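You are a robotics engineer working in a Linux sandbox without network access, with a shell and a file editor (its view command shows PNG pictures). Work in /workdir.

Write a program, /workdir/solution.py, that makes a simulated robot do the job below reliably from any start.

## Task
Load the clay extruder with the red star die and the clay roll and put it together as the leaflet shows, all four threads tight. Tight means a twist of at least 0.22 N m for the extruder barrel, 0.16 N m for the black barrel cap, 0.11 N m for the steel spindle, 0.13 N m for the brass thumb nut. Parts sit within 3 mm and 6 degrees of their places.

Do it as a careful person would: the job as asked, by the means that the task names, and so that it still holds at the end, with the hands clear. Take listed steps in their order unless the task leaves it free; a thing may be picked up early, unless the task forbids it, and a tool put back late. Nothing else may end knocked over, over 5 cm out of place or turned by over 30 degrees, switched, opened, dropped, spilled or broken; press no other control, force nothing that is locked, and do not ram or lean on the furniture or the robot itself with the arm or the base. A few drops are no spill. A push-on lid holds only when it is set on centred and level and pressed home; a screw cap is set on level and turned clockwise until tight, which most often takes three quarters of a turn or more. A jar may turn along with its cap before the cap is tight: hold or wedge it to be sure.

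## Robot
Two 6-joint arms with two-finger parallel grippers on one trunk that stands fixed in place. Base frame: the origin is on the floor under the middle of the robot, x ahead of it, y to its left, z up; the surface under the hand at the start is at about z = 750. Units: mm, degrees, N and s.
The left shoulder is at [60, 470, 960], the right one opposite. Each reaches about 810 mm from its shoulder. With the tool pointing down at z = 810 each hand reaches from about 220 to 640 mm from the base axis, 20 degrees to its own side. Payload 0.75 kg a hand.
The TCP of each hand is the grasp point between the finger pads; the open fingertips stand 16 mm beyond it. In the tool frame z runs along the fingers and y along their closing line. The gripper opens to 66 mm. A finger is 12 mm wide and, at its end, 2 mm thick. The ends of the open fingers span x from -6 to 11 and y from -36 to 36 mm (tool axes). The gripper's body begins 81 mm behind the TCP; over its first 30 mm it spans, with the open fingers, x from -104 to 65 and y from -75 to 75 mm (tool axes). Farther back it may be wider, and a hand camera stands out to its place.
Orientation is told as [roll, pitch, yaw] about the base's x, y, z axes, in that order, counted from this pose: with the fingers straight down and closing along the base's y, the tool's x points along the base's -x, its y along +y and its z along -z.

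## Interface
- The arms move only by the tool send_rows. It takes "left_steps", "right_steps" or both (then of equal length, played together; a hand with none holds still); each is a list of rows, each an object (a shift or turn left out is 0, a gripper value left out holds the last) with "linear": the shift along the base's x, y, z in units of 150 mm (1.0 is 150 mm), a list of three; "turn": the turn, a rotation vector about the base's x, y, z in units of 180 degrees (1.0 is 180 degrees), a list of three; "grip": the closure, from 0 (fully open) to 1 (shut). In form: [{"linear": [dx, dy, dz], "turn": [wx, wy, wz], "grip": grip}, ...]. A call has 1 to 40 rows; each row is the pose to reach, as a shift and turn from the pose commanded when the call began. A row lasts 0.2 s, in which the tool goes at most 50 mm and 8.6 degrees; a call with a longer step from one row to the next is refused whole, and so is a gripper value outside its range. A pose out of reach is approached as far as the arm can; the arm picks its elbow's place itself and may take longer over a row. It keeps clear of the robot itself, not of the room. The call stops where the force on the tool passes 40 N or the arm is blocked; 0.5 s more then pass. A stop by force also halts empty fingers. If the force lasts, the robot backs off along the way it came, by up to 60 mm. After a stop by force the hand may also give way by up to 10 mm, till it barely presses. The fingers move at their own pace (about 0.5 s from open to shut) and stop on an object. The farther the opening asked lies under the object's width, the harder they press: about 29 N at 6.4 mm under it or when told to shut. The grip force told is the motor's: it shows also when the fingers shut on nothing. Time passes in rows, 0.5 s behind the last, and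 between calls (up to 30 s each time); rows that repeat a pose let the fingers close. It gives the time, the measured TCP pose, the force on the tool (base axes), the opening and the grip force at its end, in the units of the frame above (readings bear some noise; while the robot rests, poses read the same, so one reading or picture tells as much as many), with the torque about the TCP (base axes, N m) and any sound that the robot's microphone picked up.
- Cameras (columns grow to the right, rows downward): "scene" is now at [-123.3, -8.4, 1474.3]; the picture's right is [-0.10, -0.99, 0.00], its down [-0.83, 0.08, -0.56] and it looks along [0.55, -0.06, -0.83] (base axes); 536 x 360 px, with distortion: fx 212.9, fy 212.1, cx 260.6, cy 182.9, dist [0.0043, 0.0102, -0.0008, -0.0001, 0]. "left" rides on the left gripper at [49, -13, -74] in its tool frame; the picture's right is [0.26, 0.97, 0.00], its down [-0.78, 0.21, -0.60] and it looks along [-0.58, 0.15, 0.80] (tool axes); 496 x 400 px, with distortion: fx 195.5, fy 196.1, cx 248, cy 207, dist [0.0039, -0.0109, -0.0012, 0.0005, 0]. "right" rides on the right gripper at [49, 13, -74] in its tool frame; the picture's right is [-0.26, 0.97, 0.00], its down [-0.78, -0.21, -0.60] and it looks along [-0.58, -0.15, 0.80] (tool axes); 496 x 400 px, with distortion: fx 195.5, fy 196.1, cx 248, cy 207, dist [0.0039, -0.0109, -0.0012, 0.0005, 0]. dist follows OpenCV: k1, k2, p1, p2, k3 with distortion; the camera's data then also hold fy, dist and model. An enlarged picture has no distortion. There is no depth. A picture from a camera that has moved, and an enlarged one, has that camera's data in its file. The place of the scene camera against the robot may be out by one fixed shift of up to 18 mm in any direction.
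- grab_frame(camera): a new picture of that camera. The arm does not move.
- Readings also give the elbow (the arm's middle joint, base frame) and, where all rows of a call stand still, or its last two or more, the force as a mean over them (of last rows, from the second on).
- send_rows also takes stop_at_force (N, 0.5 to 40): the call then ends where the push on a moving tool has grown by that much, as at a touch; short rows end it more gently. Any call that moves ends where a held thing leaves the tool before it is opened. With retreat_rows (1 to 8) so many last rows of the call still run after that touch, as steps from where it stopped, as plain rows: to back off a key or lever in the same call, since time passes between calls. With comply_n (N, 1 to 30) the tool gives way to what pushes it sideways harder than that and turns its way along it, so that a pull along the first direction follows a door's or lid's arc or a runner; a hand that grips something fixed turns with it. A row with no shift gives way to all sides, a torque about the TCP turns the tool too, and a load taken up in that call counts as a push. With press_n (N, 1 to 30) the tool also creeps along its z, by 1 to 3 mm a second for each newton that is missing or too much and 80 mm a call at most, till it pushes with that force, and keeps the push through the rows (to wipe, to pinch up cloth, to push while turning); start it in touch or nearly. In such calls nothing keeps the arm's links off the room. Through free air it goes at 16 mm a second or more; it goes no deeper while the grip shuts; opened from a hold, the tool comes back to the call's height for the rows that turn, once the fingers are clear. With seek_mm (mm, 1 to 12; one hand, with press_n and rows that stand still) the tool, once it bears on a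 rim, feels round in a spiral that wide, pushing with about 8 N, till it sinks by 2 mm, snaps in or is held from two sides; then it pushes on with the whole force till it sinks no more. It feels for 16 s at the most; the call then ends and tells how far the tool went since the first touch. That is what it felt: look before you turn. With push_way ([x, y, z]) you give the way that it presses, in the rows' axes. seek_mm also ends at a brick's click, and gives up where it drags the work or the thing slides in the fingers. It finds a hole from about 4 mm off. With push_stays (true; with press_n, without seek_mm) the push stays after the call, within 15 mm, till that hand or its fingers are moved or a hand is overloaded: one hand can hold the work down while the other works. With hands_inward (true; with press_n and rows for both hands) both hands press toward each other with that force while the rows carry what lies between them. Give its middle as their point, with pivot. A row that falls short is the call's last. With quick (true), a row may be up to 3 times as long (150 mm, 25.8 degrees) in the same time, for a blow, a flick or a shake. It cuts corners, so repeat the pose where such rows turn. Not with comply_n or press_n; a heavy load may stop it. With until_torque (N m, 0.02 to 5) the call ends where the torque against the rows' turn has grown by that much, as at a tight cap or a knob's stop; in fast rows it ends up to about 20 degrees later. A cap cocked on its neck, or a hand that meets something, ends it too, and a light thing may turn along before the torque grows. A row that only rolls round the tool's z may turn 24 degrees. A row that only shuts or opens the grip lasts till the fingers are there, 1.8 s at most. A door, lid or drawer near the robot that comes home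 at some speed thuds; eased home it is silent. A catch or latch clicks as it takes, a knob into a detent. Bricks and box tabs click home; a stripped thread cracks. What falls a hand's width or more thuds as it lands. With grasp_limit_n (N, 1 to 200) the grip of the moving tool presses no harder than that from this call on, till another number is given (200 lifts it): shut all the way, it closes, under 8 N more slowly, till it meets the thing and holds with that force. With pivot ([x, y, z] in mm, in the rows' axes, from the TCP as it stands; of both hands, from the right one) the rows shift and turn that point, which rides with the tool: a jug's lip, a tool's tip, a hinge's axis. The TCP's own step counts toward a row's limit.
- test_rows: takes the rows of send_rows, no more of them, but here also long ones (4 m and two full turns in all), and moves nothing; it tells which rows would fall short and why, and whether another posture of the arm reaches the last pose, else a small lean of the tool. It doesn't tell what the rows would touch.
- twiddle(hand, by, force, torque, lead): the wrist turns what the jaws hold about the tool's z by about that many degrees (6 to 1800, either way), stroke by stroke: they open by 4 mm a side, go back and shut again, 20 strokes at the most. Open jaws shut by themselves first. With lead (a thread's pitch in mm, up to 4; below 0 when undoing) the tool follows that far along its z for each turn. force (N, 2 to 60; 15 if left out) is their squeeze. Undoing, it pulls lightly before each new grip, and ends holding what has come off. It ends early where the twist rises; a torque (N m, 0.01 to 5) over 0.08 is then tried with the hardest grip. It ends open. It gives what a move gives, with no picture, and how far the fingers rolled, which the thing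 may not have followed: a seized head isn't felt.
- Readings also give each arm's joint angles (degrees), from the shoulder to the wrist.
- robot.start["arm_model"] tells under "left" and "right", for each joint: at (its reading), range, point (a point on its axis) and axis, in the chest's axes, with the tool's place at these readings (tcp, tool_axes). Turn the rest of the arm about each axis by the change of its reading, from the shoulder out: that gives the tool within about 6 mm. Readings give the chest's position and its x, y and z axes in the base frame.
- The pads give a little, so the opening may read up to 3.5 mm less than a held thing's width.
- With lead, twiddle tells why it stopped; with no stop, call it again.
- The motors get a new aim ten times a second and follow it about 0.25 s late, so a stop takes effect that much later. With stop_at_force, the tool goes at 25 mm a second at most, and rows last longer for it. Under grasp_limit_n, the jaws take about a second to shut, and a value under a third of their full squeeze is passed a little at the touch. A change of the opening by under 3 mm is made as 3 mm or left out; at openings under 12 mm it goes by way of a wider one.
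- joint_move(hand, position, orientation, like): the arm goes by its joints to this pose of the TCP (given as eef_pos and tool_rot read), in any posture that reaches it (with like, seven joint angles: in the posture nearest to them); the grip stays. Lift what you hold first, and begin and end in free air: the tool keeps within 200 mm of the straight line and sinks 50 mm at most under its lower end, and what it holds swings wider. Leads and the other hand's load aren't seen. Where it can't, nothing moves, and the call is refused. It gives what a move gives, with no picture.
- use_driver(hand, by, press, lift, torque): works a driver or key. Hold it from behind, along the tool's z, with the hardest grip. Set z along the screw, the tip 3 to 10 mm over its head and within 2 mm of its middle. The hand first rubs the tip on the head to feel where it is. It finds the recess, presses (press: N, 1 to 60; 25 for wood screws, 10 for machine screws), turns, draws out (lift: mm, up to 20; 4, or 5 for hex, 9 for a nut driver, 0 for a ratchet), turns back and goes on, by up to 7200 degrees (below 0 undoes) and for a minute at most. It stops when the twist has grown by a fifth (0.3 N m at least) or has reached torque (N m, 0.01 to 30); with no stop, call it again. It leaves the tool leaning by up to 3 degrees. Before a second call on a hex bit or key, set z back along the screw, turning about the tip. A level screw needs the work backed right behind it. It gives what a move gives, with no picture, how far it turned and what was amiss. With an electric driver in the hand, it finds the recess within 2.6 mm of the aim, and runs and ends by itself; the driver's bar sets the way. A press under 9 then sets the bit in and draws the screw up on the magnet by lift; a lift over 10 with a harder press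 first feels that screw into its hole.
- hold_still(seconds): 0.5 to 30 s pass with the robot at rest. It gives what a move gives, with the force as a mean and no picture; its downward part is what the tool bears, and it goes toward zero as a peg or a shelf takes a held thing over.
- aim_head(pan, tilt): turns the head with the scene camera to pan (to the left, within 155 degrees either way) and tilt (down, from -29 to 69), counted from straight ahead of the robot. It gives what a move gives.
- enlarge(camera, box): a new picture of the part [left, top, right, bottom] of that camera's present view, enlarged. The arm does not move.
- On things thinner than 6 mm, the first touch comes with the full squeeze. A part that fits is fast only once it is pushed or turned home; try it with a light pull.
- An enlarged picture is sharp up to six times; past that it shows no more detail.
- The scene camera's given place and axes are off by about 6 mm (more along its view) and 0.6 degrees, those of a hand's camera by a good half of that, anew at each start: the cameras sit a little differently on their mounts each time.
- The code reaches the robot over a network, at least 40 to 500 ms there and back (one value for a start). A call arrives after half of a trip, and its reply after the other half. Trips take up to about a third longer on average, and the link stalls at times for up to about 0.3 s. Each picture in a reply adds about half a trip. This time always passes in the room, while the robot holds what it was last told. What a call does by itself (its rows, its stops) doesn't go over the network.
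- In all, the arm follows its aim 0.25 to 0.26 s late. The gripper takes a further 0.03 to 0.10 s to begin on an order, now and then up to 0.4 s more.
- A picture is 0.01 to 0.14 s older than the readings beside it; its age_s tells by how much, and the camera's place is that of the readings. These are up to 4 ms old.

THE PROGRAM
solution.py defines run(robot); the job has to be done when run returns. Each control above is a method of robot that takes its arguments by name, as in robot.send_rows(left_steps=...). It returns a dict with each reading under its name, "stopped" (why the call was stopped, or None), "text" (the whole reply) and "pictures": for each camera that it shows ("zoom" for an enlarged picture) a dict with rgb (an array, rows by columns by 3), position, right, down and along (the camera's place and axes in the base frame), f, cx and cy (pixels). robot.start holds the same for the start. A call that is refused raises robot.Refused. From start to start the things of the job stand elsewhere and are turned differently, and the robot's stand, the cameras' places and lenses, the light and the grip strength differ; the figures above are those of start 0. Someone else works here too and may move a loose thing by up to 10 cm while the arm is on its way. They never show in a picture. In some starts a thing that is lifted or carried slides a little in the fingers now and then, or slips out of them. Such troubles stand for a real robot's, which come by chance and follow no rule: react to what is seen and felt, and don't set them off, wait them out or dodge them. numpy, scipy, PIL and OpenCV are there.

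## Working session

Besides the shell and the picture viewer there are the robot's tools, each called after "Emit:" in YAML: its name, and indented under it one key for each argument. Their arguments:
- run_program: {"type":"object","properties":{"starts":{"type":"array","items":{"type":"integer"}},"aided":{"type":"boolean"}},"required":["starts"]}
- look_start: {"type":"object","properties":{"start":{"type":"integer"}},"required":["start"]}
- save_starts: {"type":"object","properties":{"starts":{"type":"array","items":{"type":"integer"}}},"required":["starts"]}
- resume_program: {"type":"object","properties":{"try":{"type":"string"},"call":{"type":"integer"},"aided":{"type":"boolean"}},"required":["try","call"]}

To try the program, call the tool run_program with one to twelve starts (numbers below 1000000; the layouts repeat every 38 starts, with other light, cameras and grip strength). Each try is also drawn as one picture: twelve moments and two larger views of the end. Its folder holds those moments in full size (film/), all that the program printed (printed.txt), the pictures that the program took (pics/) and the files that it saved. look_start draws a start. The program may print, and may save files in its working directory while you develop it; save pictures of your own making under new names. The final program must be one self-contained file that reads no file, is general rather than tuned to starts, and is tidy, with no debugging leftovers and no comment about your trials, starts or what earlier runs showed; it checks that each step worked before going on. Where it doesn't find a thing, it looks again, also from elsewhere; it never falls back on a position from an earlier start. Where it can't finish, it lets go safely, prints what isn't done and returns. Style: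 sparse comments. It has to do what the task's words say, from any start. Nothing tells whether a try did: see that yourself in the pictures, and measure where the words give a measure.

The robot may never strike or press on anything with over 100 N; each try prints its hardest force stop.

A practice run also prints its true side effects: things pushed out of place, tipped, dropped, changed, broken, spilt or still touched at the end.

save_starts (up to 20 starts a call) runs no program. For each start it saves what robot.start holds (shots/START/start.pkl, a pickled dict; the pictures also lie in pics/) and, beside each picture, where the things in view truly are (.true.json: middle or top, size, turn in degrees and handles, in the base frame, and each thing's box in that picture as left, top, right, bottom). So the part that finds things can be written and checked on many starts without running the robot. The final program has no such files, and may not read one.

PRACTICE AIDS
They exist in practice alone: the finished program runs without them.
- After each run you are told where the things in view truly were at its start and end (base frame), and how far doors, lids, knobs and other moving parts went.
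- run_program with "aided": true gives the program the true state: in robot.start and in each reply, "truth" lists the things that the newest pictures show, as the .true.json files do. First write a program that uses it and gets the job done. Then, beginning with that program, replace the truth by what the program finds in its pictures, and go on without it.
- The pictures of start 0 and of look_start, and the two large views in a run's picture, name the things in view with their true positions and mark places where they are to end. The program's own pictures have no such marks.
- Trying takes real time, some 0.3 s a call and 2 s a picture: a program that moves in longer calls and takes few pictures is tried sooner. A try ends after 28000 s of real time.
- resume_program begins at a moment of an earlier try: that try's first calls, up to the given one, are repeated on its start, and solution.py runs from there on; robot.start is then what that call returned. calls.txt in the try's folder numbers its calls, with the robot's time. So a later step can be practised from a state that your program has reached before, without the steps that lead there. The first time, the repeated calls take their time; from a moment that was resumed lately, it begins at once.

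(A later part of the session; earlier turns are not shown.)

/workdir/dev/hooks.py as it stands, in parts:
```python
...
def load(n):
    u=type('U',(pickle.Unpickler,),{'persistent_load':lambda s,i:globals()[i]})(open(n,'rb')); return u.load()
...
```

```bash
cd /workdir/dev; cat src/40_parts.py src/50_room.py src/60_survey.py
```

```text
# ---------------------------------------------------------------- the parts, each with z up as assembled

class Grip:
    """The fingers close along the part's y, on its point (x, 0, height), and their tips reach beyond that point."""

    def __init__(self, width, height, reach, pitch, x=0.0, cost=0.0):
        self.width, self.pitch, self.cost = width, pitch, cost
        self.point = np.array([x, 0.0, height])
        self.tool = (pose(self.point) @ spin(1, pitch) @ TOOL_DOWN
                     @ shift(-2.5 * abs(np.sin(np.radians(pitch))), 0, reach - FINGER_TIP))


class Kind:
    def __init__(self, name, shape, colour, rests, grips=(), period=0, squeeze=200.0):
        self.name, self.shape, self.colour, self.grips = name, shape, colour, grips
        self.period, self.squeeze = period, squeeze
        self.rests = [self.resting(tilt) for tilt in rests]
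        self.turns = spin(2, np.arange(0, 360, period or 15))

    def resting(self, tilt):
        T = spin(1, tilt) @ pose(-self.shape.middle)
        return shift(z=-carry(T, self.shape.corners)[:, 2].min()) @ T


def grips(width, height, reach, pitches, cost=0.0, x=0.0, best=0):
    """A fan of grips; leaning ones sit higher, so that the fingertips stay level."""
    return [Grip(width, height + 3 * abs(np.sin(np.radians(2 * pitch))), reach, pitch, x,
                 cost + abs(abs(pitch) - best) / 30) for pitch in pitches]


FINGER_TIP = 16.0
FROM_ABOVE = (0, -15, 15, -28, 28, -40, -52)
ACROSS = (-90, 90, -75, 75, -60, 60, -105, 105, -120, 120)
FROM_BELOW = (180, 160, -160, 135, -135)

STAND = Kind("stand", Shape(
    [(20, 60, 74), (7, 12, 50, 49), (7, 12, 50, -49)],
    [(-79.5, 79.5, -59.5, 59.5, 0, 12), (-59.5, 59.5, -27.7, 27.7, 50, 60), (29, 33, -40, 40, 12, 16),
     (-33, -29, -40, 40, 12, 16), (-33, 33, 43, 47, 12, 21)],
    [circle(11.7, 74), circle(10.2, 72.5)]), "green", [0], grips(56, 53, 9, FROM_ABOVE), 180)
DIE = Kind("red star die", Shape([(18.6, 8, 18), (9.6, 0, 8)]), "red", [0, 180, 90],
           grips(37, 12.5, 5, FROM_ABOVE) + grips(37, 13, 7, ACROSS + FROM_BELOW, 2, best=90))
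BARREL = Kind("barrel", Shape([(26, 0, 26), (18, 26, 92)], marks=[circle(20.9, 0), circle(15, 92)]), "grey",
              [97, 0, 180], grips(36, 48, 10, ACROSS, best=85) + grips(36, 78, 10, FROM_ABOVE, 0.5))
CLAY = Kind("clay roll", Shape([(13.9, 2, 54), (12, 0, 56)], marks=[circle(12, 0), circle(12, 56)], rims=False),
            "clay", [0, 90], grips(28, 45, 8, FROM_ABOVE) + grips(28, 38, 8, ACROSS, 1, best=75), squeeze=4.0)
PISTON = Kind("piston", Shape([(14.5, 0, 12), (7, 12, 24)]), "brass", [0, 90, 112, 180],
              grips(14, 18.5, 5, FROM_ABOVE) + grips(29, 7, 7, ACROSS + FROM_BELOW, 2, best=90))
CAP = Kind("barrel cap", Shape([(23.9, 0, 33), (10.9, 33, 40)], marks=[circle(6.8, 40), circle(18.8, 0)]), "black",
           [0, 90, 180], grips(48, 22, 9, FROM_ABOVE) + grips(48, 18, 10, ACROSS + FROM_BELOW, 2, best=90))
SPINDLE = Kind("spindle", Shape([(4.5, 0, 37), (14.9, 37, 49), (5.6, 49, 59), (2.9, 59, 72)]), "grey", [90, -90],
               grips(30, 43, 8, ACROSS + (-45, 45), best=75))
HANDLE = Kind("handle bar", Shape(blocks=[(-54.7, 54.7, -10.7, 10.7, 0, 12)], marks=[rectangle(-5.3, 5.3, -5.3, 5.3, 12)]),
              "orange", [0], grips(22, 7, 5, FROM_ABOVE), 180)
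NUT = Kind("thumb nut", Shape([(13.2, 0, 13)], marks=[circle(3.2, 13), circle(3.2, 0)]), "brass", [0, 90],
           grips(27, 7.5, 5, FROM_ABOVE) + grips(27, 6.5, 7, ACROSS, 2, best=90))
SLIDE = Kind("catch slide", Shape(blocks=[(-54.8, 54.8, -26.8, 26.8, 0, 15.5)], marks=[rectangle(-51.5, 51.5, -23.5, 23.5, 16)]),
             "white", [0], grips(54, 9, 5, FROM_ABOVE, x=-38) + grips(54, 9, 5, FROM_ABOVE, 1), 180)
BLUE_DIE = Kind("blue die", DIE.shape, "blue", [0])
YELLOW_DIE = Kind("yellow die", DIE.shape, "brass", [0])


# ---------------------------------------------------------------- what is in the way

def loft(near, far):
    """Corners between two rectangles, each (x0, x1, y0, y1, z)."""
    return np.array([[(x, y, r[4]) for x in r[:2] for y in r[2:4]] for r in (near, far)], float).reshape(8, 3)


def lattice(corners, step):
    """Points over the faces of a loft."""
    box = corners.reshape(2, 2, 2, 3)
    counts = [int(norm(np.diff(box, axis=k)).max() / step) + 2 for k in range(3)]
    t = np.stack(np.meshgrid(*(np.linspace(0, 1, n) for n in counts)), -1).reshape(-1, 3)
    t = t[((t == 0) | (t == 1)).any(1)]
    a, b, c = (np.c_[1 - t[:, k], t[:, k]] for k in range(3))
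    return np.einsum("ni,nj,nk,ijkd->nd", a, b, c, box)


FINGER_LOFTS = [loft((-3.5, 8.5, 0, 2, 16), (-13, 23, 0, 14, -44)), loft((-13, 23, 0, 14, -44), (-19, 42, 0, 25, -81))]
BODY_LOFTS = [loft((-30, 35, -75, 75, -81), (-30, 35, -75, 75, -125)), loft((-104, -30, -30, 30, -81), (-104, -30, -30, 30, -145)),
              loft((35, 66, -35, 35, -66), (35, 70, -35, 35, -115)), loft((-40, 40, -42, 42, -125), (-35, 35, -35, 35, -235))]
FINGERS = [Solid([corners * [1, side, 1] for corners in FINGER_LOFTS]) for side in (1, -1)]
BODY = Solid(BODY_LOFTS)
FINGER_POINTS = np.r_[lattice(FINGER_LOFTS[0], 9), lattice(FINGER_LOFTS[1], 20)]
BODY_POINTS = np.concatenate([lattice(corners, 30) for corners in BODY_LOFTS])
FOREARM_SOLID = Solid([block_corners(-32, 32, -32, 32, -30, FOREARM)])
LEAFLET_FOOT = Shape(blocks=[(0, 2, -210, 210, 0, 45)], rims=False, marks=[
    segment((0, -210, 0), (0, 210, 0)), segment((0, -210, 0), (0, -210, 45)), segment((0, 210, 0), (0, 210, 45))])
LEAFLET = Solid([loft((-6, 200, -218, 218, 0), (122, 200, -218, 218, 272))])


def finger_screens(tool, width):
    return [(finger, tool @ shift(y=side * width / 2)) for finger, side in zip(FINGERS, (1, -1))]


def hand_points(width):
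    """Points over the gripper in the tool frame, and the room that each needs."""
    finger = FINGER_POINTS + [0, width / 2, 0]
    points = np.r_[finger, finger * [1, -1, 1], BODY_POINTS]
    return points, np.minimum(0.08 * (FINGER_TIP - points[:, 2]), 10)


class Room:
    """The furniture and the places of the things."""

    def __init__(self, board, arms):
        self.frame, self.arms = board.frame, arms
        self.ground = [(Solid([block_corners(-200, 900, -900, 900, -90, TABLE_Z - BOARD_Z)]), board.frame),
                       (Solid([block_corners(-160, 160, -400, 400, -20, 0)]), board.frame)]
        self.fixed = [(Solid([block_corners(-300, 205, -700, 700, 600, 840)]), np.eye(4)),
                      (Solid([drum_corners(13, 0, 16)]), board.frame @ shift(100, -260))]
        self.places = {}

    def floor(self, points):
        on_board = (np.abs(carry(inv(self.frame), points)[..., :2]) < BOARD_HALF).all(-1)
        return np.where(on_board, BOARD_Z, TABLE_Z)

    def over_edge(self, point, within):
        """The way off the board, if its edge is that near."""
        local = carry(inv(self.frame), point)[:2]
        beyond = np.abs(local) - BOARD_HALF
        axis = beyond.argmax()
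        return np.sign(local[axis]) * self.frame[:3, axis] if abs(beyond[axis]) < within else None

    def things(self, but=()):
        return [(kind.shape, T) for kind, T in self.places.items() if kind not in but]

    def obstacles(self, arm, but=()):
        solids = self.ground + self.fixed + self.things(but)
        for other in self.arms:
            if other is not arm:
                solids += finger_screens(other.tool, other.width) + [(BODY, other.tool)]
                solids.append((FOREARM_SOLID, other.base() @ links(other.side, other.joints)[1]))
        return solids

    @staticmethod
    def gaps(points, needs, solids, most=30.0):
        """The least room to spare for each set of points."""
        spare = np.full(points.shape[:-1], most)
        for solid, T in solids:
            local = carry(inv(T), points)
            near = ((local > solid.corners.min(0) - most) & (local < solid.corners.max(0) + most)).all(-1)
            if near.any():
                spare[near] = np.minimum(spare[near], solid.gap(local[near]))
        return (spare - needs).min(-1)

    def arm_gaps(self, arm, q, width, solids, load=None):
        _, elbow, wrist, tool = (arm.base() @ T for T in links(arm.side, np.atleast_2d(q)))
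        points, needs = hand_points(width)
        if load is not None:
            points, needs = np.r_[points, load], np.r_[needs, np.zeros(len(load))]
        points = np.einsum("nij,pj->npi", tool[:, :3, :3], points) + tool[:, None, :3, 3]
        forearm = np.stack([wrist[:, :3, 3] * (1 - t) + elbow[:, :3, 3] * t for t in (0.2, 0.4, 0.6)], 1)
        return np.minimum(self.gaps(points, needs, solids), self.gaps(forearm, 30.0, solids, 60.0))

    def route(self, arm, goal):
        """Postures by which the arm gets there without touching anything."""
        start, solids = arm.joints, self.obstacles(arm)
        load = None if arm.held is None else carry(arm.held[1], arm.held[0].shape.corners)
        ends = self.arm_gaps(arm, [start, goal], arm.width, solids, load)

        def clear(a, b):
            q = np.linspace(a, b, int(np.max(np.abs(b - a) / [1.5, 1.5, 1.5, 4, 4, 7])) + 2)
            where = forward(arm.side, q)[:, :3, 3]
            wanted = np.minimum(*(gap - 1.5 + 0.1 * norm(where - forward(arm.side, end)[:3, 3])
                                  for gap, end in zip(ends, (start, goal))))
            return (self.arm_gaps(arm, q, arm.width, solids, load) >= np.minimum(wanted, 14)).all()

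        def raised(q, lift):
            q = q - np.array([0, lift, 0, 0, 0, 0])
            return np.clip(q, JOINT_LOW + 3, JOINT_HIGH - 3)

        ways = [[]] + [[raised((start + goal) / 2, lift)] for lift in (8, 16)]
        ways += [[raised(start, lift), raised(goal, lift)] for lift in (8, 16, 28, 42)]
        home = arm.postures(shift(300, 470 * arm.side, 1060) @ TOOL_DOWN)[0]
        for lift in (0, 12):
            ways.append([raised(start, lift), np.r_[start[0], home[1:]], np.r_[goal[0], home[1:]], raised(goal, lift)])
        for way in ways:
            stops = [start] + way + [goal]
            if all(clear(a, b) for a, b in zip(stops, stops[1:])):
                return [b for a, b in zip(stops, stops[1:]) if np.abs(a - b).max() > 0.01]
        raise Trouble(f"no free way for the {arm.name} arm")


def within_limits(q, margin=3.0):
    with np.errstate(invalid="ignore"):
        return ((q > JOINT_LOW + margin) & (q < JOINT_HIGH - margin)).all(-1)


# ---------------------------------------------------------------- finding the things with the scene camera

def paints(rgb, wood):
    light, red, yellow = (a - b for a, b in zip(tones(cv2.GaussianBlur(rgb, (0, 0), 0.7)), tones(wood)))
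    neutral = (yellow < -0.12) & (red > -0.26) & (red < 0.05)
    masks = {"green": (red < -0.4) & (yellow > -0.25),
             "red": (red > 0.1) & (yellow < -0.2),
             "clay": (red > 0.13) & (yellow > -0.22) & (yellow < 0.1),
             "orange": (red > 0.12) & (yellow > 0.06) & (red > 0.6 * yellow),
             "brass": (yellow > 0.18) & (red < 0.6 * yellow) | (red < -0.1) & (red > -0.33) & (yellow > 0) & (light > 0.1),
             "black": (light < -0.6) & (yellow < -0.05) & (red > -0.27) & (red < 0.05) & (rgb.max(2) > 0),
             "white": neutral & (light > -0.05),
             "paper": (yellow < -0.08) & (red > -0.24) & (light > -0.4),
             "grey": neutral & (light > -1.1),
             "blue": yellow < -0.6}
    return {name: mask.astype(np.float32) for name, mask in masks.items()}


def footprint(view, solid, T, grow=0):
    mask = np.zeros(view.size[::-1], np.uint8)
    for piece in solid.pieces:
        uv = np.clip(view.project(carry(T, piece)), -9999, 9999)
        cv2.fillConvexPoly(mask, cv2.convexHull(uv.round().astype(np.int32)), 1)
    return cv2.dilate(mask, np.ones((2 * grow + 1,) * 2, np.uint8)) > 0


def top_view(tiles, frame, low=(-260, -560), high=(340, 560)):
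    """The tiles joined into one view straight down, at a pixel a millimetre on the board."""
    eye, axes = carry(inv(frame), tiles[0].eye), frame[:3, :3].T
    view = View({"rgb": np.zeros((high[0] - low[0], high[1] - low[1], 3), np.uint8), "f": eye[2],
                 "cx": high[1] - eye[1], "cy": high[0] - eye[0], "position": tiles[0].eye,
                 "right": -axes[1], "down": -axes[0], "along": -axes[2]})
    y, x = np.meshgrid(high[1] - np.arange(view.size[0]), high[0] - np.arange(view.size[1]))
    grid, best = carry(frame, np.stack([x, y, 0 * x], -1)), np.zeros(x.shape)
    for tile in tiles:
        uv = tile.project(grid)
        better = tile.margin(uv) > best
        view.rgb[better], best[better] = tile.sample(uv)[better], tile.margin(uv)[better]
    return view


class Survey:
    """Finds things by colour and outline in one view."""

    ORDER = (STAND, SLIDE, HANDLE, BLUE_DIE, YELLOW_DIE, DIE, CLAY, CAP, BARREL, NUT, PISTON, SPINDLE)

    def __init__(self, room, view, wood):
        self.room, self.view = room, view
        self.paints = paints(view.rgb, wood)
        self.screens = []
        v, u = np.indices(view.size[::-1])
        rays = np.dstack([(np.dstack([u, v]) - view.centre) / view.focal, np.ones(u.shape)]) @ view.pose[:3, :3].T
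        ground = carry(inv(room.frame), view.eye + rays * (TABLE_Z - view.eye[2]) / np.minimum(rays[..., 2:], -0.01))
        self.open = (erode(view.rgb.max(2) > 0, 9) & (ground[..., 0] > -200) & (ground[..., 0] < 340)
                     & (np.abs(ground[..., 1]) < np.minimum(530, 630 + ground[..., 0])))
        for solid, T in room.fixed[1:]:
            self.explain(solid, T)

    def explain(self, solid, T):
        self.screens.append((solid, T))
        self.open &= ~footprint(self.view, solid, T, 3)
        covered = footprint(self.view, solid, T, 1)
        for paint in self.paints.values():
            paint[covered] = 0

    def find_leaflet(self):
        lean = spin(1, 26)
        poses = [self.room.frame @ pose((225, 0, TABLE_Z - BOARD_Z), (0, 0, yaw)) @ lean for yaw in np.arange(-14, 14.1, 1)]
        found = search(LEAFLET_FOOT, poses, self.view, (), 90, 2, self.paints["paper"])
        place = found[0][1] @ inv(lean)
        self.room.fixed.append((LEAFLET, place))
        self.explain(LEAFLET, place)

    def grounded(self, shape, T):
        """Slides the pose along the line of sight till it rests."""
        ray = carry(T, shape.middle) - self.view.eye
        moves = np.outer(np.arange(-40, 80, 0.5), ray / ray[2])
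        points = carry(T, np.r_[shape.edges[::2, :3], shape.corners]) + moves[:, None]
        return pose(moves[(points[..., 2] > self.room.floor(points) - 0.3).all(1).argmax()]) @ T

    def guesses(self, kind, spot, rests):
        upright = [abs(rest[2, 2]) > 0.99 and not kind.period for rest in rests]
        turns = [spin(2, yaw) @ rest for rest, plain in zip(rests, upright)
                 for yaw in ([0] if plain else np.arange(0, 360 if kind is STAND else kind.period or 360, 6))]
        poses = [pose(spot - carry(T, kind.shape.middle)) @ T for T in turns]
        outward = self.room.over_edge(spot, min(kind.shape.radius, 30))
        if outward is not None and kind is not STAND:
            tipped = [T for T in poses if abs(T[2, 2]) > 0.99 and not kind.period]
            poses += [nudged(T, turn=np.cross(UP, outward) * tilt, about=spot) for T in tipped for tilt in (-10, 15, 30, 45)]
        return poses

    def judge(self, kind, T):
        """Refines a guess; gives how well the picture bears it out, and the pose."""
        shape = kind.shape
        tilt = 0.2 if self.room.over_edge(carry(T, shape.middle), shape.radius / 1.5) is None else 8
        T = self.grounded(shape, T)
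        T, support = fit_shape(shape, T, [(self.view, self.screens)], (tilt, tilt, 6, 5, 5, 0.3), (4, 2.5, 1.6))
        T = self.grounded(shape, T) if kind is not STAND else T
        skin = carry(T, shape.skin)
        free = in_sight(self.view, skin, self.screens)
        if free.mean() < 0.25:
            return 0.0, T
        colour = self.view.sample(self.view.project(skin[free])[None], self.paints[kind.colour]).mean()
        body, halo = footprint(self.view, shape, T, 2), footprint(self.view, shape, T, 6)
        spill = self.paints[kind.colour][halo & ~body].mean()
        return support * (0.3 + 0.7 * min(1.3 * colour, 1)) * (1 - spill) * min(free.mean() + 0.4, 1), T

    def spots(self, kind, count):
        """Middles of clusters of edges, those of the right colour first."""
        size = int(1.4 * kind.shape.radius * pixels_per_mm(self.view, self.room.frame[:3, 3])) | 1
        ways = [cv2.blur(field * (field > 0.3) * self.open, (size, size)) for field in edge_fields(self.view)]
        rounded = sum(ways) - np.abs(sum(way * np.exp(0.25j * np.pi * k) for k, way in enumerate(ways))) / 0.8
        paint = cv2.blur(self.paints[kind.colour] * self.open, (size, size))
        density = cv2.GaussianBlur(np.sqrt(np.maximum(rounded + 0.2 * sum(ways), 0)) * (paint + 0.06), (0, 0), size / 6)
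        for _ in range(count):
            _, peak, _, uv = cv2.minMaxLoc(density)
            if peak < 0.003:
                break
            cv2.circle(density, uv, size, 0, -1)
            ray = self.view.ray(np.array(uv))
            yield self.view.eye + ray * (BOARD_Z + kind.rests[0][2, 3] + (kind.rests[0] @ np.r_[kind.shape.middle, 0])[2]
                                         - self.view.eye[2]) / ray[2]

    def find(self, kind, last=None):
        best = (0.0, None) if last is None else self.judge(kind, last)
        for rests in (kind.rests[:1], kind.rests[1:]):
            for spot in self.spots(kind, 6) if rests and best[0] < 0.72 else ():
                found = search(kind.shape, self.guesses(kind, spot, rests), self.view, (), 10 + kind.shape.radius / 3, 2,
                               self.paints[kind.colour])
                best = max([best] + [self.judge(kind, T) for _, T in found[:6 if kind is STAND else 3]], key=lambda pair: pair[0])
        return best
```

```bash
cd /workdir/dev; for f in hooks.py exp.py t5.py t9.py det.py ds.py dv.py build.py last.sh mont.py; do echo "### $f"; cat $f; done
```

```text
### hooks.py
import pickle, time, os
np.set_printoptions(precision=2,suppress=True,linewidth=200)
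_LOG=open('log.txt','w')
def log(*a):
    print(*[round(x,2) if isinstance(x,float) else x for x in a],file=_LOG,flush=True)
_call=Link.call
def _c(self,name,**k):
    self.count=getattr(self,'count',0)+1
    r=_call(self,name,**k)
    if 'truth' in r:
        self.truth=getattr(self,'truth',{t['name']:t for t in self.robot.start.get('truth',[])}); self.truth.update({t['name']:t for t in r['truth']})
    if r.get('stopped') or name in('twiddle',): log('   #',self.count,name,'stopped:',r.get('stopped'))
    extra=[l for l in r['text'].split('\n') if not l.startswith(('left_','right_','chest','head','time_s','taken')) and 'times;' not in l and 'stops so far' not in l and not l.startswith('stopped') and 'joints allow' not in l]
    if extra: log('   #',self.count,name,extra)
    return r
Link.call=_c
def _gs(self):
    d=dict(self.__dict__); d.pop('robot'); d['state']={k:v for k,v in d['state'].items() if k!='pictures'}; return d
Link.__getstate__=_gs
class _P(pickle.Pickler):
    def persistent_id(self,o): return o.__name__ if isinstance(o,type) and globals().get(o.__name__) is o else None
    def reducer_override(self,o):
        t=type(o)
        if not isinstance(o,(type,tuple)) and globals().get(t.__name__) is t and t.__module__==__name__:
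            st=o.__getstate__(); return (object.__new__,(t,),st)
        return NotImplemented
def dump(o,n):
    with open(n,'wb') as f: _P(f).dump(o)
def load(n):
    u=type('U',(pickle.Unpickler,),{'persistent_load':lambda s,i:globals()[i]})(open(n,'rb')); return u.load()
def resume(robot,f):
    st=load(f); link=st[0]; link.robot=robot; link.state.update(robot.start); link.count=getattr(link,'count',0)
    return st
def truth_pose(link,board,name):
    b=link.truth['extruder ware board']; t=link.truth[name]
    W=board.frame@inv(pose([b['centre'][0],b['centre'][1],760],(0,0,b['yaw']+90)))
    return W@pose(t['centre'],(0,0,t['yaw']))
def overlay(view,items,scale=1,screens=()):
    im=cv2.resize(view.rgb,None,fx=scale,fy=scale,interpolation=cv2.INTER_CUBIC)
    for k,(shape,T) in enumerate(items):
        _,uv,n=drawn(shape,T,view,screens)
        for p in (uv+.5)*scale-.5: cv2.circle(im,(int(p[0]*16),int(p[1]*16)),18,[(0,255,255),(255,0,255),(0,255,0)][k%3],-1,cv2.LINE_AA,4)
    return im
### exp.py
NAMES={STAND:'extruder stand',DIE:'red star die',BARREL:'extruder barrel',CLAY:'red clay roll',PISTON:'brass piston',CAP:'black barrel cap',SPINDLE:'steel spindle',HANDLE:'orange handle bar',NUT:'brass thumb nut',SLIDE:'white catch slide',BLUE_DIE:'blue round die',YELLOW_DIE:'yellow square die'}
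def true_place(link,board,kind):
    t=link.truth[NAMES[kind]]; T=truth_pose(link,board,NAMES[kind])
    if kind is SLIDE: T=T@spin(2,90)
    tilt=t.get('tilt',0)
    if tilt>60: T=T@spin(1,-tilt if kind is SPINDLE else tilt)
    return T@pose(-kind.shape.middle)
def show(arm,tag=''):
    r=arm.rest(); log(tag,'#',arm.link.count,'F',arm.reading('force'),'M',arm.reading('ft_torque'),'w',arm.width,arm.reading('gripper_force'),'at',arm.tool[:3,3])
def go(room,arm,q):
    for s in room.route(arm,q): arm.swing(s)
def best_tool(room,arm,tools,width,but=(),hover=(0,0,50)):
    qs=arm.postures(tools).reshape(-1,6); Ts=np.repeat(tools,2,0); qh=arm.postures(pose(hover)@tools).reshape(-1,6)
    ok=within_limits(qs,8)&within_limits(qh,8)&(np.abs(qs[:,4])>15)&(qs[:,2]>22)&(qh[:,2]>22)
    if not ok.any(): raise Trouble('unreachable')
    qs,Ts,qh=qs[ok],Ts[ok],qh[ok]; g=room.arm_gaps(arm,qs,width,room.obstacles(arm,but))
    c=np.abs(qs[:,3])/90+np.abs(qs[:,5])/180-qs[:,2]/60-np.minimum(g,5)/2+100*(g<0); k=c.argmin(); log('best',qs[k],'gap',g[k])
    return Ts[k],qh[k]
PICS=[0]
def snap(view,items,tag,screens=()):
    cv2.imwrite(f'v{PICS[0]:02d}_{tag}.png',overlay(view,items,screens=screens)[...,::-1]); PICS[0]+=1
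def see(arm,shape,T,spread,tag,reaches=(4,2.5,1.5,.8,.4),more=(),focus=None):
    arm.rest(); v=arm.close_up(carry(T,(shape.corners-shape.middle)*1.25+shape.middle if focus is None else focus)); sc=finger_screens(arm.tool,arm.width)+list(more)
    F,s=fit_shape(shape,T,[(v,sc)],spread,reaches); log('see',tag,turn_between(T,F),carry(F,shape.middle)-carry(T,shape.middle),round(s,2)); snap(v,[(shape,F)],tag,sc); return F
def begin(robot,f):
    link,head,L,R,board,*rest=resume(robot,f)
    for a in (L,R):
        if not hasattr(a,'friction'): a.friction=np.array([0.28, 0.28, 0.25, 0.08, 0.1, 0.2])
    room=Room(board,(L,R))
    room.fixed.append((Solid([loft((165,370,-260,260,-10),(295,370,-260,260,260))]),board.frame))
    for k in NAMES: room.places[k]=true_place(link,board,k)
    return link,head,L,R,board,room
def tr(link,kind):
    link.shoot('scene'); t=link.truth[NAMES[kind]]; return t['centre'],t['yaw'],t['tilt'],t['foot_top_z']
def pick(room,a,kind,g,qok=None):
    P=room.places[kind]; w=min(66,g.width+20); a.grip(w)
    T,qh=best_tool(room,a,P@kind.turns@g.tool,w,but=[kind],hover=(0,0,55)); go(room,a,qh)
    lying=abs(P[2,2])<.7
    P2=see(a,kind.shape,P,(3,3,3,5,5,.7) if lying else (.3,.3,3,5,5,.5),'pick',reaches=(8,6,4,2.5,1.5,.8,.4))
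    D=P2@inv(P); tools=P2@spin(2,np.arange(0,360,1. if not kind.period else 180))@g.tool; T=tools[np.argmax([np.trace(t[:3,:3].T@T[:3,:3]) for t in tools])]
    a.line(nudged(T,(0,0,22))); a.settle(nudged(T,(0,0,18)),1,loose=UP); a.line(nudged(T,(0,0,3)),6); a.settle(T,.8)
    a.grip(0,grasp_limit_n=kind.squeeze); show(a,'shut'); H=inv(a.tool)@P2; del room.places[kind]
    a.line(nudged(T,(0,0,60)),10); show(a,'lifted')
    a.held=(kind,inv(a.tool)@see(a,kind.shape,a.tool@H,(3,3,3,2,2,2),'held')); log('H',carry(a.held[1],g.point),turn_between(H,a.held[1]))
def aim_tool(a,goal,near):
    kind,H=a.held; tools=goal@spin(2,np.arange(0,360,.5 if not kind.period else 90))@inv(H); return tools[np.argmax([np.trace(t[:3,:3].T@near[:3,:3]) for t in tools])]
def bring(room,a,z,rise,turns=None,az=None):
    kind,H=a.held; S=room.places[STAND]; goal=S@shift(z=z)
    radial=heading(S[:3,3]-shoulder(a.side))+(az or 0)
    tools=goal@spin(2,np.arange(0,360,2.) if turns is None else turns)@inv(H)
    T=tools[np.argmax([t[:2,2]@[np.cos(np.radians(radial)),np.sin(np.radians(radial))] for t in tools])]
    back=-unit(T[:3,2]*[1,1,0])
    q=a.postures(nudged(T,back*-0+[0,0,rise+45])); log('q',q[0]); go(room,a,q[0]); return T
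def lower(a,T,hs,tag=''):
    kind,H=a.held; tip=H[:3,3]
    for h,fine in hs:
        a.line(nudged(T,(0,0,h)),4)
        if fine: a.settle(nudged(T,(0,0,h)),.5,tip,UP)
        log(tag,'h',h,'#',a.link.count,'off',carry(a.tool,tip)-carry(T,tip),turn_between(T,a.tool),'F',a.reading('force'),'strain',a.strain())
def let_go(room,a,back=40):
    kind,H=a.held; room.places[kind]=a.tool@H; a.follow([a.joints],afresh=True); a.grip(min(66,a.width+16)); a.held=None; a.line(nudged(a.tool,-a.tool[:3,2]*back+[0,0,10]),10)
### t5.py
def calibrate(arm,board):
    s=arm.side; c=board.frame[:3,3]
    for k,(reach,swing,z,tilt,lean,roll) in enumerate([(400,35,950,0,0,0),(480,50,940,-25,0,70),(430,25,930,10,15,-80),(500,45,960,0,-15,150),(620,55,940,-40,0,-150),(520,30,920,-15,25,30),(450,55,930,-10,-25,-40),(500,45,900,0,0,-130),(600,50,930,-40,-10,110)]):
        out=pose(shoulder(s)*[1,1,0],(0,0,-s*swing))
        T=out@shift(reach,0,z)@spin(1,tilt)@spin(0,s*lean)@TOOL_DOWN@spin(2,s*roll)
        q=arm.postures(T)[0]
        arm.swing(q); arm.rest(); v=arm.wide(); t=time.time()
        r=board.locate(v,k<3)
        if r is None: log(arm.name,k,'fail'); continue
        e=np.r_[turn_between(v.pose,r[0]),r[0][:3,3]-v.eye]
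        arm.learn(v,*r); log(arm.name,k,e,'swing err',arm.joints-q,round(time.time()-t,1))
    log(arm.errors)
def park(arm):
    arm.swing(arm.postures(shift(300,470*arm.side,1020)@TOOL_DOWN)[0])
def run(robot):
    link=Link(robot); head=Head(link); L,R=Arm(link,'left'),Arm(link,'right')
    park(L); park(R); link.call('aim_head',pan=0,tilt=50)
    t=time.time(); board=Board(head); log(board.frame,head.correction,time.time()-t,[v.focal[0]/head.lens.focal[0] for v in board.tiles])
    for a in (L,R): calibrate(a,board); park(a)
    dump((link,head,L,R,board),'cal.pkl'); log('calls',link.count)
    for a,T0 in ((R,shift(420,-130,930)@spin(2,40)@TOOL_DOWN),(L,shift(420,-100,930)@spin(2,-55)@spin(1,-45)@TOOL_DOWN)):
        a.swing(a.postures(T0)[0])
        for d in ([0,0,-20],[3,0,-20],[0,-2,-20],[0,0,0],[0,0,-30],[10,10,-30],[0,0,-30]):
            T=nudged(T0,d); a.line(T,8); e=a.tool[:3,3]-T[:3,3]; n=link.count; a.settle(T,.5,loose=UP)
            log(a.name,d,'line',e,'settle',link.count-n,a.tool[:3,3]-T[:3,3],turn_between(T,a.tool))
        park(a)
### t9.py
def run(robot):
    link,head,L,R,board,room=begin(robot,'/workdir/runs/008_start6/cal.pkl')
    for a in (L,R): a.aim=a.told_pose()
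    a=L
    pick(room,a,DIE,DIE.grips[3]); T=bring(room,a,66,8)
    S=room.places[STAND]; S2=see(a,STAND.shape,S,(.2,.2,2,3,3,.5),'stand',more=[(DIE.shape,a.tool@a.held[1])],focus=block_corners(-40,40,-35,35,55,80)); room.places[STAND]=S2
    T=aim_tool(a,S2@shift(z=66),T); lower(a,T,[(25,0),(12,1),(6,0),(2,0),(-1,0)]); let_go(room,a); log(tr(link,DIE))
    see(a,DIE.shape,S2@shift(z=66),(2,2,2,2,2,2),'die placed')
    room.places[BARREL]=true_place(link,board,BARREL); room.places[BARREL]=pose((8.8+506-1,14+160,783),(0,0,6))@spin(1,97)@shift(z=-46)
    pick(room,a,BARREL,BARREL.grips[2]); T=bring(room,a,62,22)
    S=room.places[STAND]; S2=see(a,STAND.shape,S,(.2,.2,2,3,3,.5),'stand',more=[(BARREL.shape,a.tool@a.held[1]),(DIE.shape,S@shift(z=66))],focus=block_corners(-40,40,-35,35,55,80)); room.places[STAND]=S2
    T=aim_tool(a,S2@shift(z=62),T); lower(a,T,[(40,0),(27,1),(21,0),(16,1),(10,0),(5,0),(0,0),(0,0)]); log(tr(link,BARREL)); a.wide()
    room.arms=None; dump((link,head,L,R,board,{k.name:v for k,v in room.places.items()},a.held[1]),'st.pkl') if setattr(a,'held',(None,a.held[1])) is None else 0; log('calls',link.count)
### det.py
exec(open('ds.py').read())
ims=[]
for s,link,head,L,R,board in datasets():
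    t0=time.time(); room=Room(board,(L,R)); v=top_view(board.tiles,board.frame); S=Survey(room,v,board.colour); o=[]; items=[]
    S.find_leaflet(); Q=inv(board.frame)@room.fixed[-1][1]; o.append(f"L{Q[0,3]:.0f},{Q[1,3]:.0f},{heading(Q[:3,0]):.0f}")
    for k in S.ORDER:
        sc,T=S.find(k)
        if T is None: o.append(k.name[:4]+'NONE'); continue
        S.explain(k.shape,T); items.append((k.shape,T))
        P=true_place(link,board,k); d=norm(carry(T,k.shape.middle)-carry(P,k.shape.middle)); a=angle_between(T[:3,2],UP)-link.truth[NAMES[k]].get('tilt',0); y=wrap(heading(T[:3,0])-heading(P[:3,0]),360 if k is STAND else 180) if k.period else 0
        o.append(f"{k.name.split()[-1][:3]}{sc:.2f}"+(f"[{d:.0f},{a:.0f},{y:.0f}]" if d>3 or abs(a)>4 or abs(y)>2 else ''))
    print(s,' '.join(o),round(time.time()-t0))
    if s in eval(sys.argv[1]): ims.append(overlay(v,items))
mont(ims,cols=2,scale=.85)
### ds.py
exec(open('/workdir/dev/dv.py').read())
exec(open('/workdir/dev/exp.py').read())
import glob
def datasets():
    for f in sorted(glob.glob('/workdir/runs/012_start*/tiles.pkl'),key=lambda f:int(f.split('start')[1].split('/')[0])):
        s=int(f.split('start')[1].split('/')[0]); st=load(f); import json
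        for g in glob.glob(f'/workdir/shots/{s}/pics/*.true.json'):
            T=json.load(open(g))
            for t in (T if isinstance(T,list) else T['things']): st[0].truth.setdefault(t['name'],t)
        yield (s,)+st
def stitched(tiles,frame,low=(-260,-520),high=(330,520)):
    eye=carry(inv(frame),tiles[0].eye); R=frame[:3,:3]
    v=View({'rgb':np.zeros((high[0]-low[0],high[1]-low[1],3),np.uint8),'f':eye[2],'cx':high[1]-eye[1],'cy':high[0]-eye[0],'position':tiles[0].eye,'right':-R[:,1],'down':-R[:,0],'along':-R[:,2]})
    y,x=np.meshgrid(high[1]-np.arange(v.size[0]),high[0]-np.arange(v.size[1])); g=carry(frame,np.stack([x,y,0*x],-1)); best=np.zeros(x.shape)
    for t in tiles:
        uv=t.project(g); b=t.margin(uv)>best; v.rgb[b]=t.sample(uv)[b]; best[b]=t.margin(uv)[b]
    return v
### dv.py
import os
os.makedirs('/tmp/dv',exist_ok=True); _cwd=os.getcwd(); os.chdir('/tmp/dv')
exec(''.join(open(f).read() for f in sorted(__import__('glob').glob('/workdir/dev/src/*.py')))); exec(open('/workdir/dev/hooks.py').read()); os.chdir(_cwd)
import sys; sys.path.insert(0,"/workdir/dev")
from mont import mont
### build.py
import sys,glob,os
d=os.path.dirname(os.path.abspath(__file__))
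src=''.join(open(f).read() for f in sorted(glob.glob(d+'/src/*.py')))
open(d+'/lib.py','w').write(src)
extra=''.join('\n'+open(d+'/'+f).read() for f in sys.argv[1:])
open(d+'/../solution.py','w').write(src+extra)
### last.sh
#!/bin/bash
cd /workdir/runs; d=$(ls -d 0* | tail -1); echo $d; cut -c1-${W:-220} $d/log.txt | tail -${N:-100}; ls $d/v*.png >/dev/null 2>&1 && python3 ../dev/mont.py ${1:-4} ${2:-0.8} $d/v*.png
### mont.py
import sys
from PIL import Image, ImageDraw
def mont(fs,out='/tmp/m1.png',cols=3,scale=1.0,labels=None):
    ims=[Image.open(f).convert('RGB') if isinstance(f,str) else Image.fromarray(f) for f in fs]
    w=int(max(i.size[0] for i in ims)*scale); h=int(max(i.size[1] for i in ims)*scale)
    rows=(len(ims)+cols-1)//cols
    W=Image.new('RGB',(w*min(cols,len(ims)),h*rows))
    for k,im in enumerate(ims):
        if scale!=1: im=im.resize((int(im.size[0]*scale),int(im.size[1]*scale)),Image.LANCZOS)
        W.paste(im,((k%cols)*w,(k//cols)*h))
        t=labels[k] if labels else (fs[k].split('/')[-1][:-4] if isinstance(fs[k],str) else str(k))
        ImageDraw.Draw(W).text(((k%cols)*w+3,(k//cols)*h+2),str(t),fill=(0,255,255))
    W.save(out)
if __name__=='__main__':
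    mont(sys.argv[3:],cols=int(sys.argv[1]),scale=float(sys.argv[2]))
```

```bash
cd /workdir/dev; python3 det.py 4,18; ls /workdir/runs /workdir/start0/pics
```

```text
0 L199,-36,1 sta0.92 sli0.89 bar0.88 die0.95 die0.99 die0.97[3,24,0] rol0.97 cap0.79 bar0.87 nut0.99 pis0.84 spi0.92 6
1 L205,16,-2 sta0.88 sli0.76 bar0.86 die0.97 die0.99 die0.93[2,-6,0] rol0.97 cap0.84 bar0.86 nut0.99 pis0.81 spi0.73 6
2 L217,26,-2 sta0.91 sli0.83 bar0.68 die0.95 die0.97 die0.97 rol0.97 cap0.72 bar0.93 nut0.84[2,15,0] pis0.82 spi0.86 6
3 L213,-16,-7 sta0.90 sli0.88 bar0.90 die0.97 die0.99 die0.97 rol0.93 cap0.49 bar0.88 nut0.99 pis0.85 spi0.77 6
4 L203,-34,-4 sta0.93 sli0.29[12,2,1] bar0.77 die0.96 die0.60[132,10,0] die1.00 rol0.87 cap0.81 bar0.61 nut1.00 pis0.40[119,79,0] spi0.75 7
7 L219,14,-7 sta0.86 sli0.78 bar0.85 die0.95 die1.00 die0.97 rol0.94 cap0.80 bar0.86 nut0.95 pis0.82 spi0.74 6
8 L195,49,1 sta0.91 sli0.77 bar0.71 die0.97 die0.52 die1.00 rol0.97 cap0.76 bar0.79 nut0.86 pis0.84 spi0.77 6
9 L207,26,0 sta0.88 sli0.79 bar0.74 die0.96 die0.99 die0.97 rol0.97 cap0.49 bar0.74 nut0.84 pis0.84 spi0.75 6
11 L172,41,-0 sta0.79 sli0.53 bar0.79[2,0,2] die0.95 die0.99 die1.00 rol0.97 cap0.78 bar0.72 nut1.00 pis0.85 spi0.72 6
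13 L207,34,-1 sta0.92 sli0.87 bar0.81 die0.96 die0.97 die0.99 rol0.97 cap0.63 bar0.78 nut0.99 pis0.83 spi0.89 6
16 L203,2,-2 sta0.86 sli0.85 bar0.87 die0.97 die0.96 die0.83[2,-5,0] rol0.99 cap0.74 bar0.89 nut0.93[0,4,0] pis0.86 spi0.92 6
18 L221,-16,9 sta0.81 sli0.83 bar0.76[0,0,4] die0.97 die0.47[603,0,0] die1.00 rol0.95 cap0.82 bar0.83 nut0.48[584,90,0] pis0.37[130,180,0] spi0.79 8
/workdir/runs:
002_start0
003_start0
004_start0
005_start0
005_start6
006_start0
007_start0
007_start6
008_start6
009_start6
010_start6
011_start6
012_start0
012_start1
012_start11
012_start13
012_start16
012_start18
012_start2
012_start3
012_start4
012_start7
012_start8
012_start9
013_start6
014_start6
015_start6
016_start6

/workdir/start0/pics:
000_left.json
000_left.png
000_right.json
000_right.png
000_scene.json
000_scene.png
```

View /tmp/m1.png

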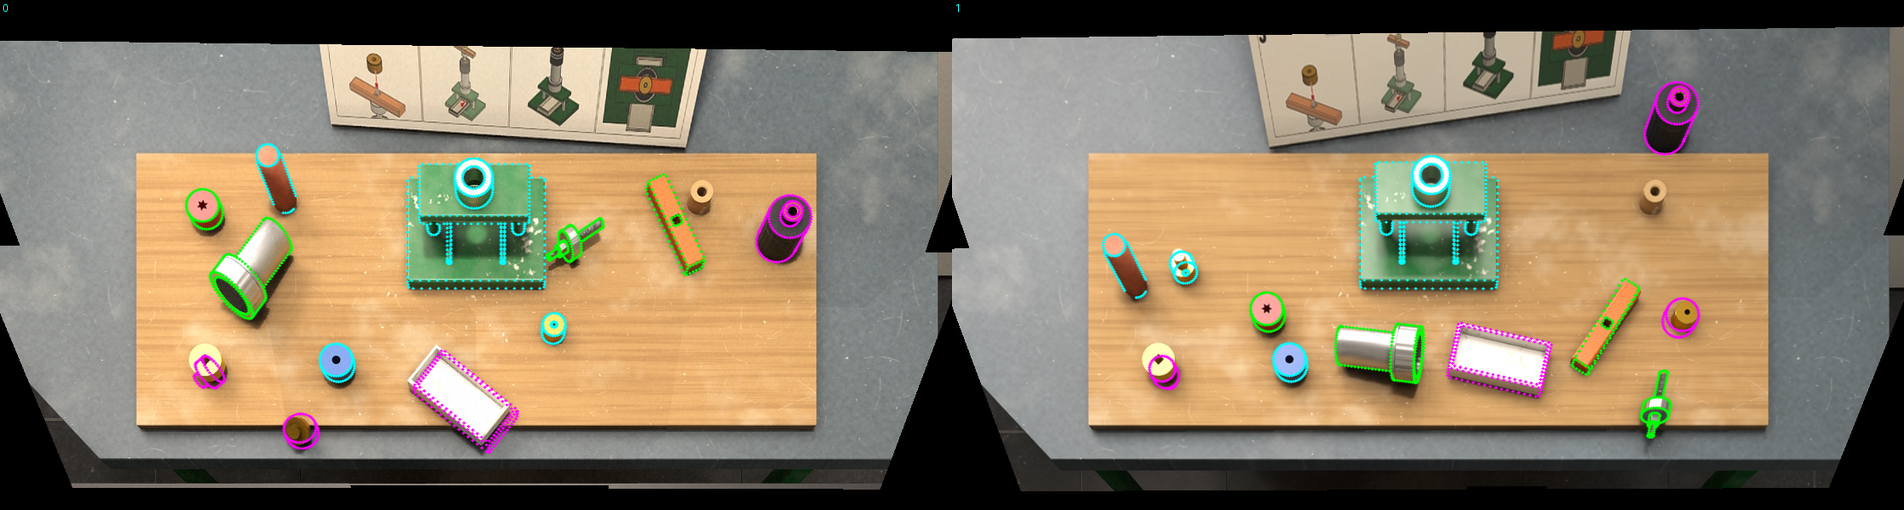

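```bash
cd /workdir/dev; python3 - <<'E'
import json,glob
for s in range(20):
    d={}
    for g in glob.glob(f'/workdir/shots/{s}/pics/*.true.json'):
        T=json.load(open(g))
        for t in (T if isinstance(T,list) else T['things']): d.setdefault(t['name'],t)
    b=d['extruder ware board']; t=d['extruder stand']; c=t['centre']
    import math
    print(s,'board',[round(x) for x in b['centre'][:2]],round(b['yaw']),'stand',[round(x) for x in c],round(t['yaw']),'D',[round(math.hypot(c[0]-60,c[1]-y)) for y in(470,-470)])
print(t)
E
tail -5 /workdir/runs/016_start6/calls.txt; grep -c . /workdir/runs/016_start6/calls.txt; grep -n calls /workdir/runs/016_start6/log.txt; cat /workdir/runs/016_start6/printed.txt | head -30
```

```text
0 board [440, 30] -90 stand [500, 30, 797] -90 D [622, 666]
1 board [490, -20] -90 stand [550, -20, 797] -90 D [693, 665]
2 board [440, -70] -90 stand [500, -70, 797] -90 D [697, 595]
3 board [440, 130] -90 stand [500, 130, 797] -90 D [556, 744]
4 board [440, 30] -90 stand [500, 30, 797] -90 D [622, 666]
5 board [490, 30] -90 stand [550, 30, 797] -90 D [659, 700]
6 board [440, 30] -90 stand [500, 30, 797] -90 D [622, 666]
7 board [432, 37] -89 stand [477, -37, 797] 77 D [656, 601]
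8 board [490, 80] -90 stand [550, 80, 797] -90 D [626, 737]
9 board [490, 80] -90 stand [550, 80, 797] -90 D [626, 737]
10 board [440, -70] -90 stand [500, -70, 797] -90 D [697, 595]
11 board [428, -21] -89 stand [442, -337, 797] -169 D [893, 404]
12 board [490, -20] -90 stand [550, 18, 797] -74 D [667, 692]
13 board [440, 30] -90 stand [514, 102, 797] -73 D [584, 730]
14 board [440, 30] -90 stand [500, 30, 797] -90 D [622, 666]
15 board [490, 80] -90 stand [550, 80, 797] -90 D [626, 737]
16 board [540, 30] -90 stand [600, 30, 797] -90 D [697, 736]
17 board [440, 80] -90 stand [500, 80, 797] -90 D [588, 704]
18 board [490, -20] -90 stand [550, -20, 797] -90 D [693, 665]
19 board [490, -20] -90 stand [550, -20, 797] -90 D [693, 665]
{'name': 'extruder stand', 'centre': [550.0, -20.0, 797.0], 'size': [160.0, 120.0, 74.0], 'yaw': -90.0, 'tilt': 0, 'foot_top_z': [760.0, 834.0], 'box': [269, 190, 309, 219]}
119 145.2 s hold_still
120 145.3 s enlarge
121 148.6 s joint_move
122 151.5 s joint_move
123 152.6 s hold_still
123
Traceback (most recent call last):
  File "solution.py", line 1067, in run
    S=room.places[STAND]; S2=see(a,STAND.shape,S,(.2,.2,2,3,3,.5),'stand',more=[(BARREL.shape,a.tool@a.held[1]),(DIE.shape,S@shift(z=66))],focus=block_corners(-40,40,-35,35,55,80)); room.places[STAND]=S2
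                             ~~~^^^^^^^^^^^^^^^^^^^^^^^^^^^^^^^^^^^^^^^^^^^^^^^^^^^^^^^^^^^^^^^^^^^^^^^^^^^^^^^^^^^^^^^^^^^^^^^^^^^^^^^^^^^^^^^^^^^^^^^^^^^^^^^^^^^^^^^^^^^^^^^^^^^^
  File "solution.py", line 1018, in see
    F,s=fit_shape(shape,T,[(v,sc)],spread,reaches); log('see',tag,turn_between(T,F),carry(F,shape.middle)-carry(T,shape.middle),round(s,2)); snap(v,[(shape,F)],tag,sc); return F
        ~~~~~~~~~^^^^^^^^^^^^^^^^^^^^^^^^^^^^^^^^^
  File "solution.py", line 745, in fit_shape
    points, uv, normals = drawn(shape, T, view, screens)
                          ~~~~~^^^^^^^^^^^^^^^^^^^^^^^^^
  File "solution.py", line 702, in drawn
    edges = shape.outline(carry(inv(T), view.eye))
                                        ^^^^^^^^
AttributeError: 'NoneType' object has no attribute 'eye'
```

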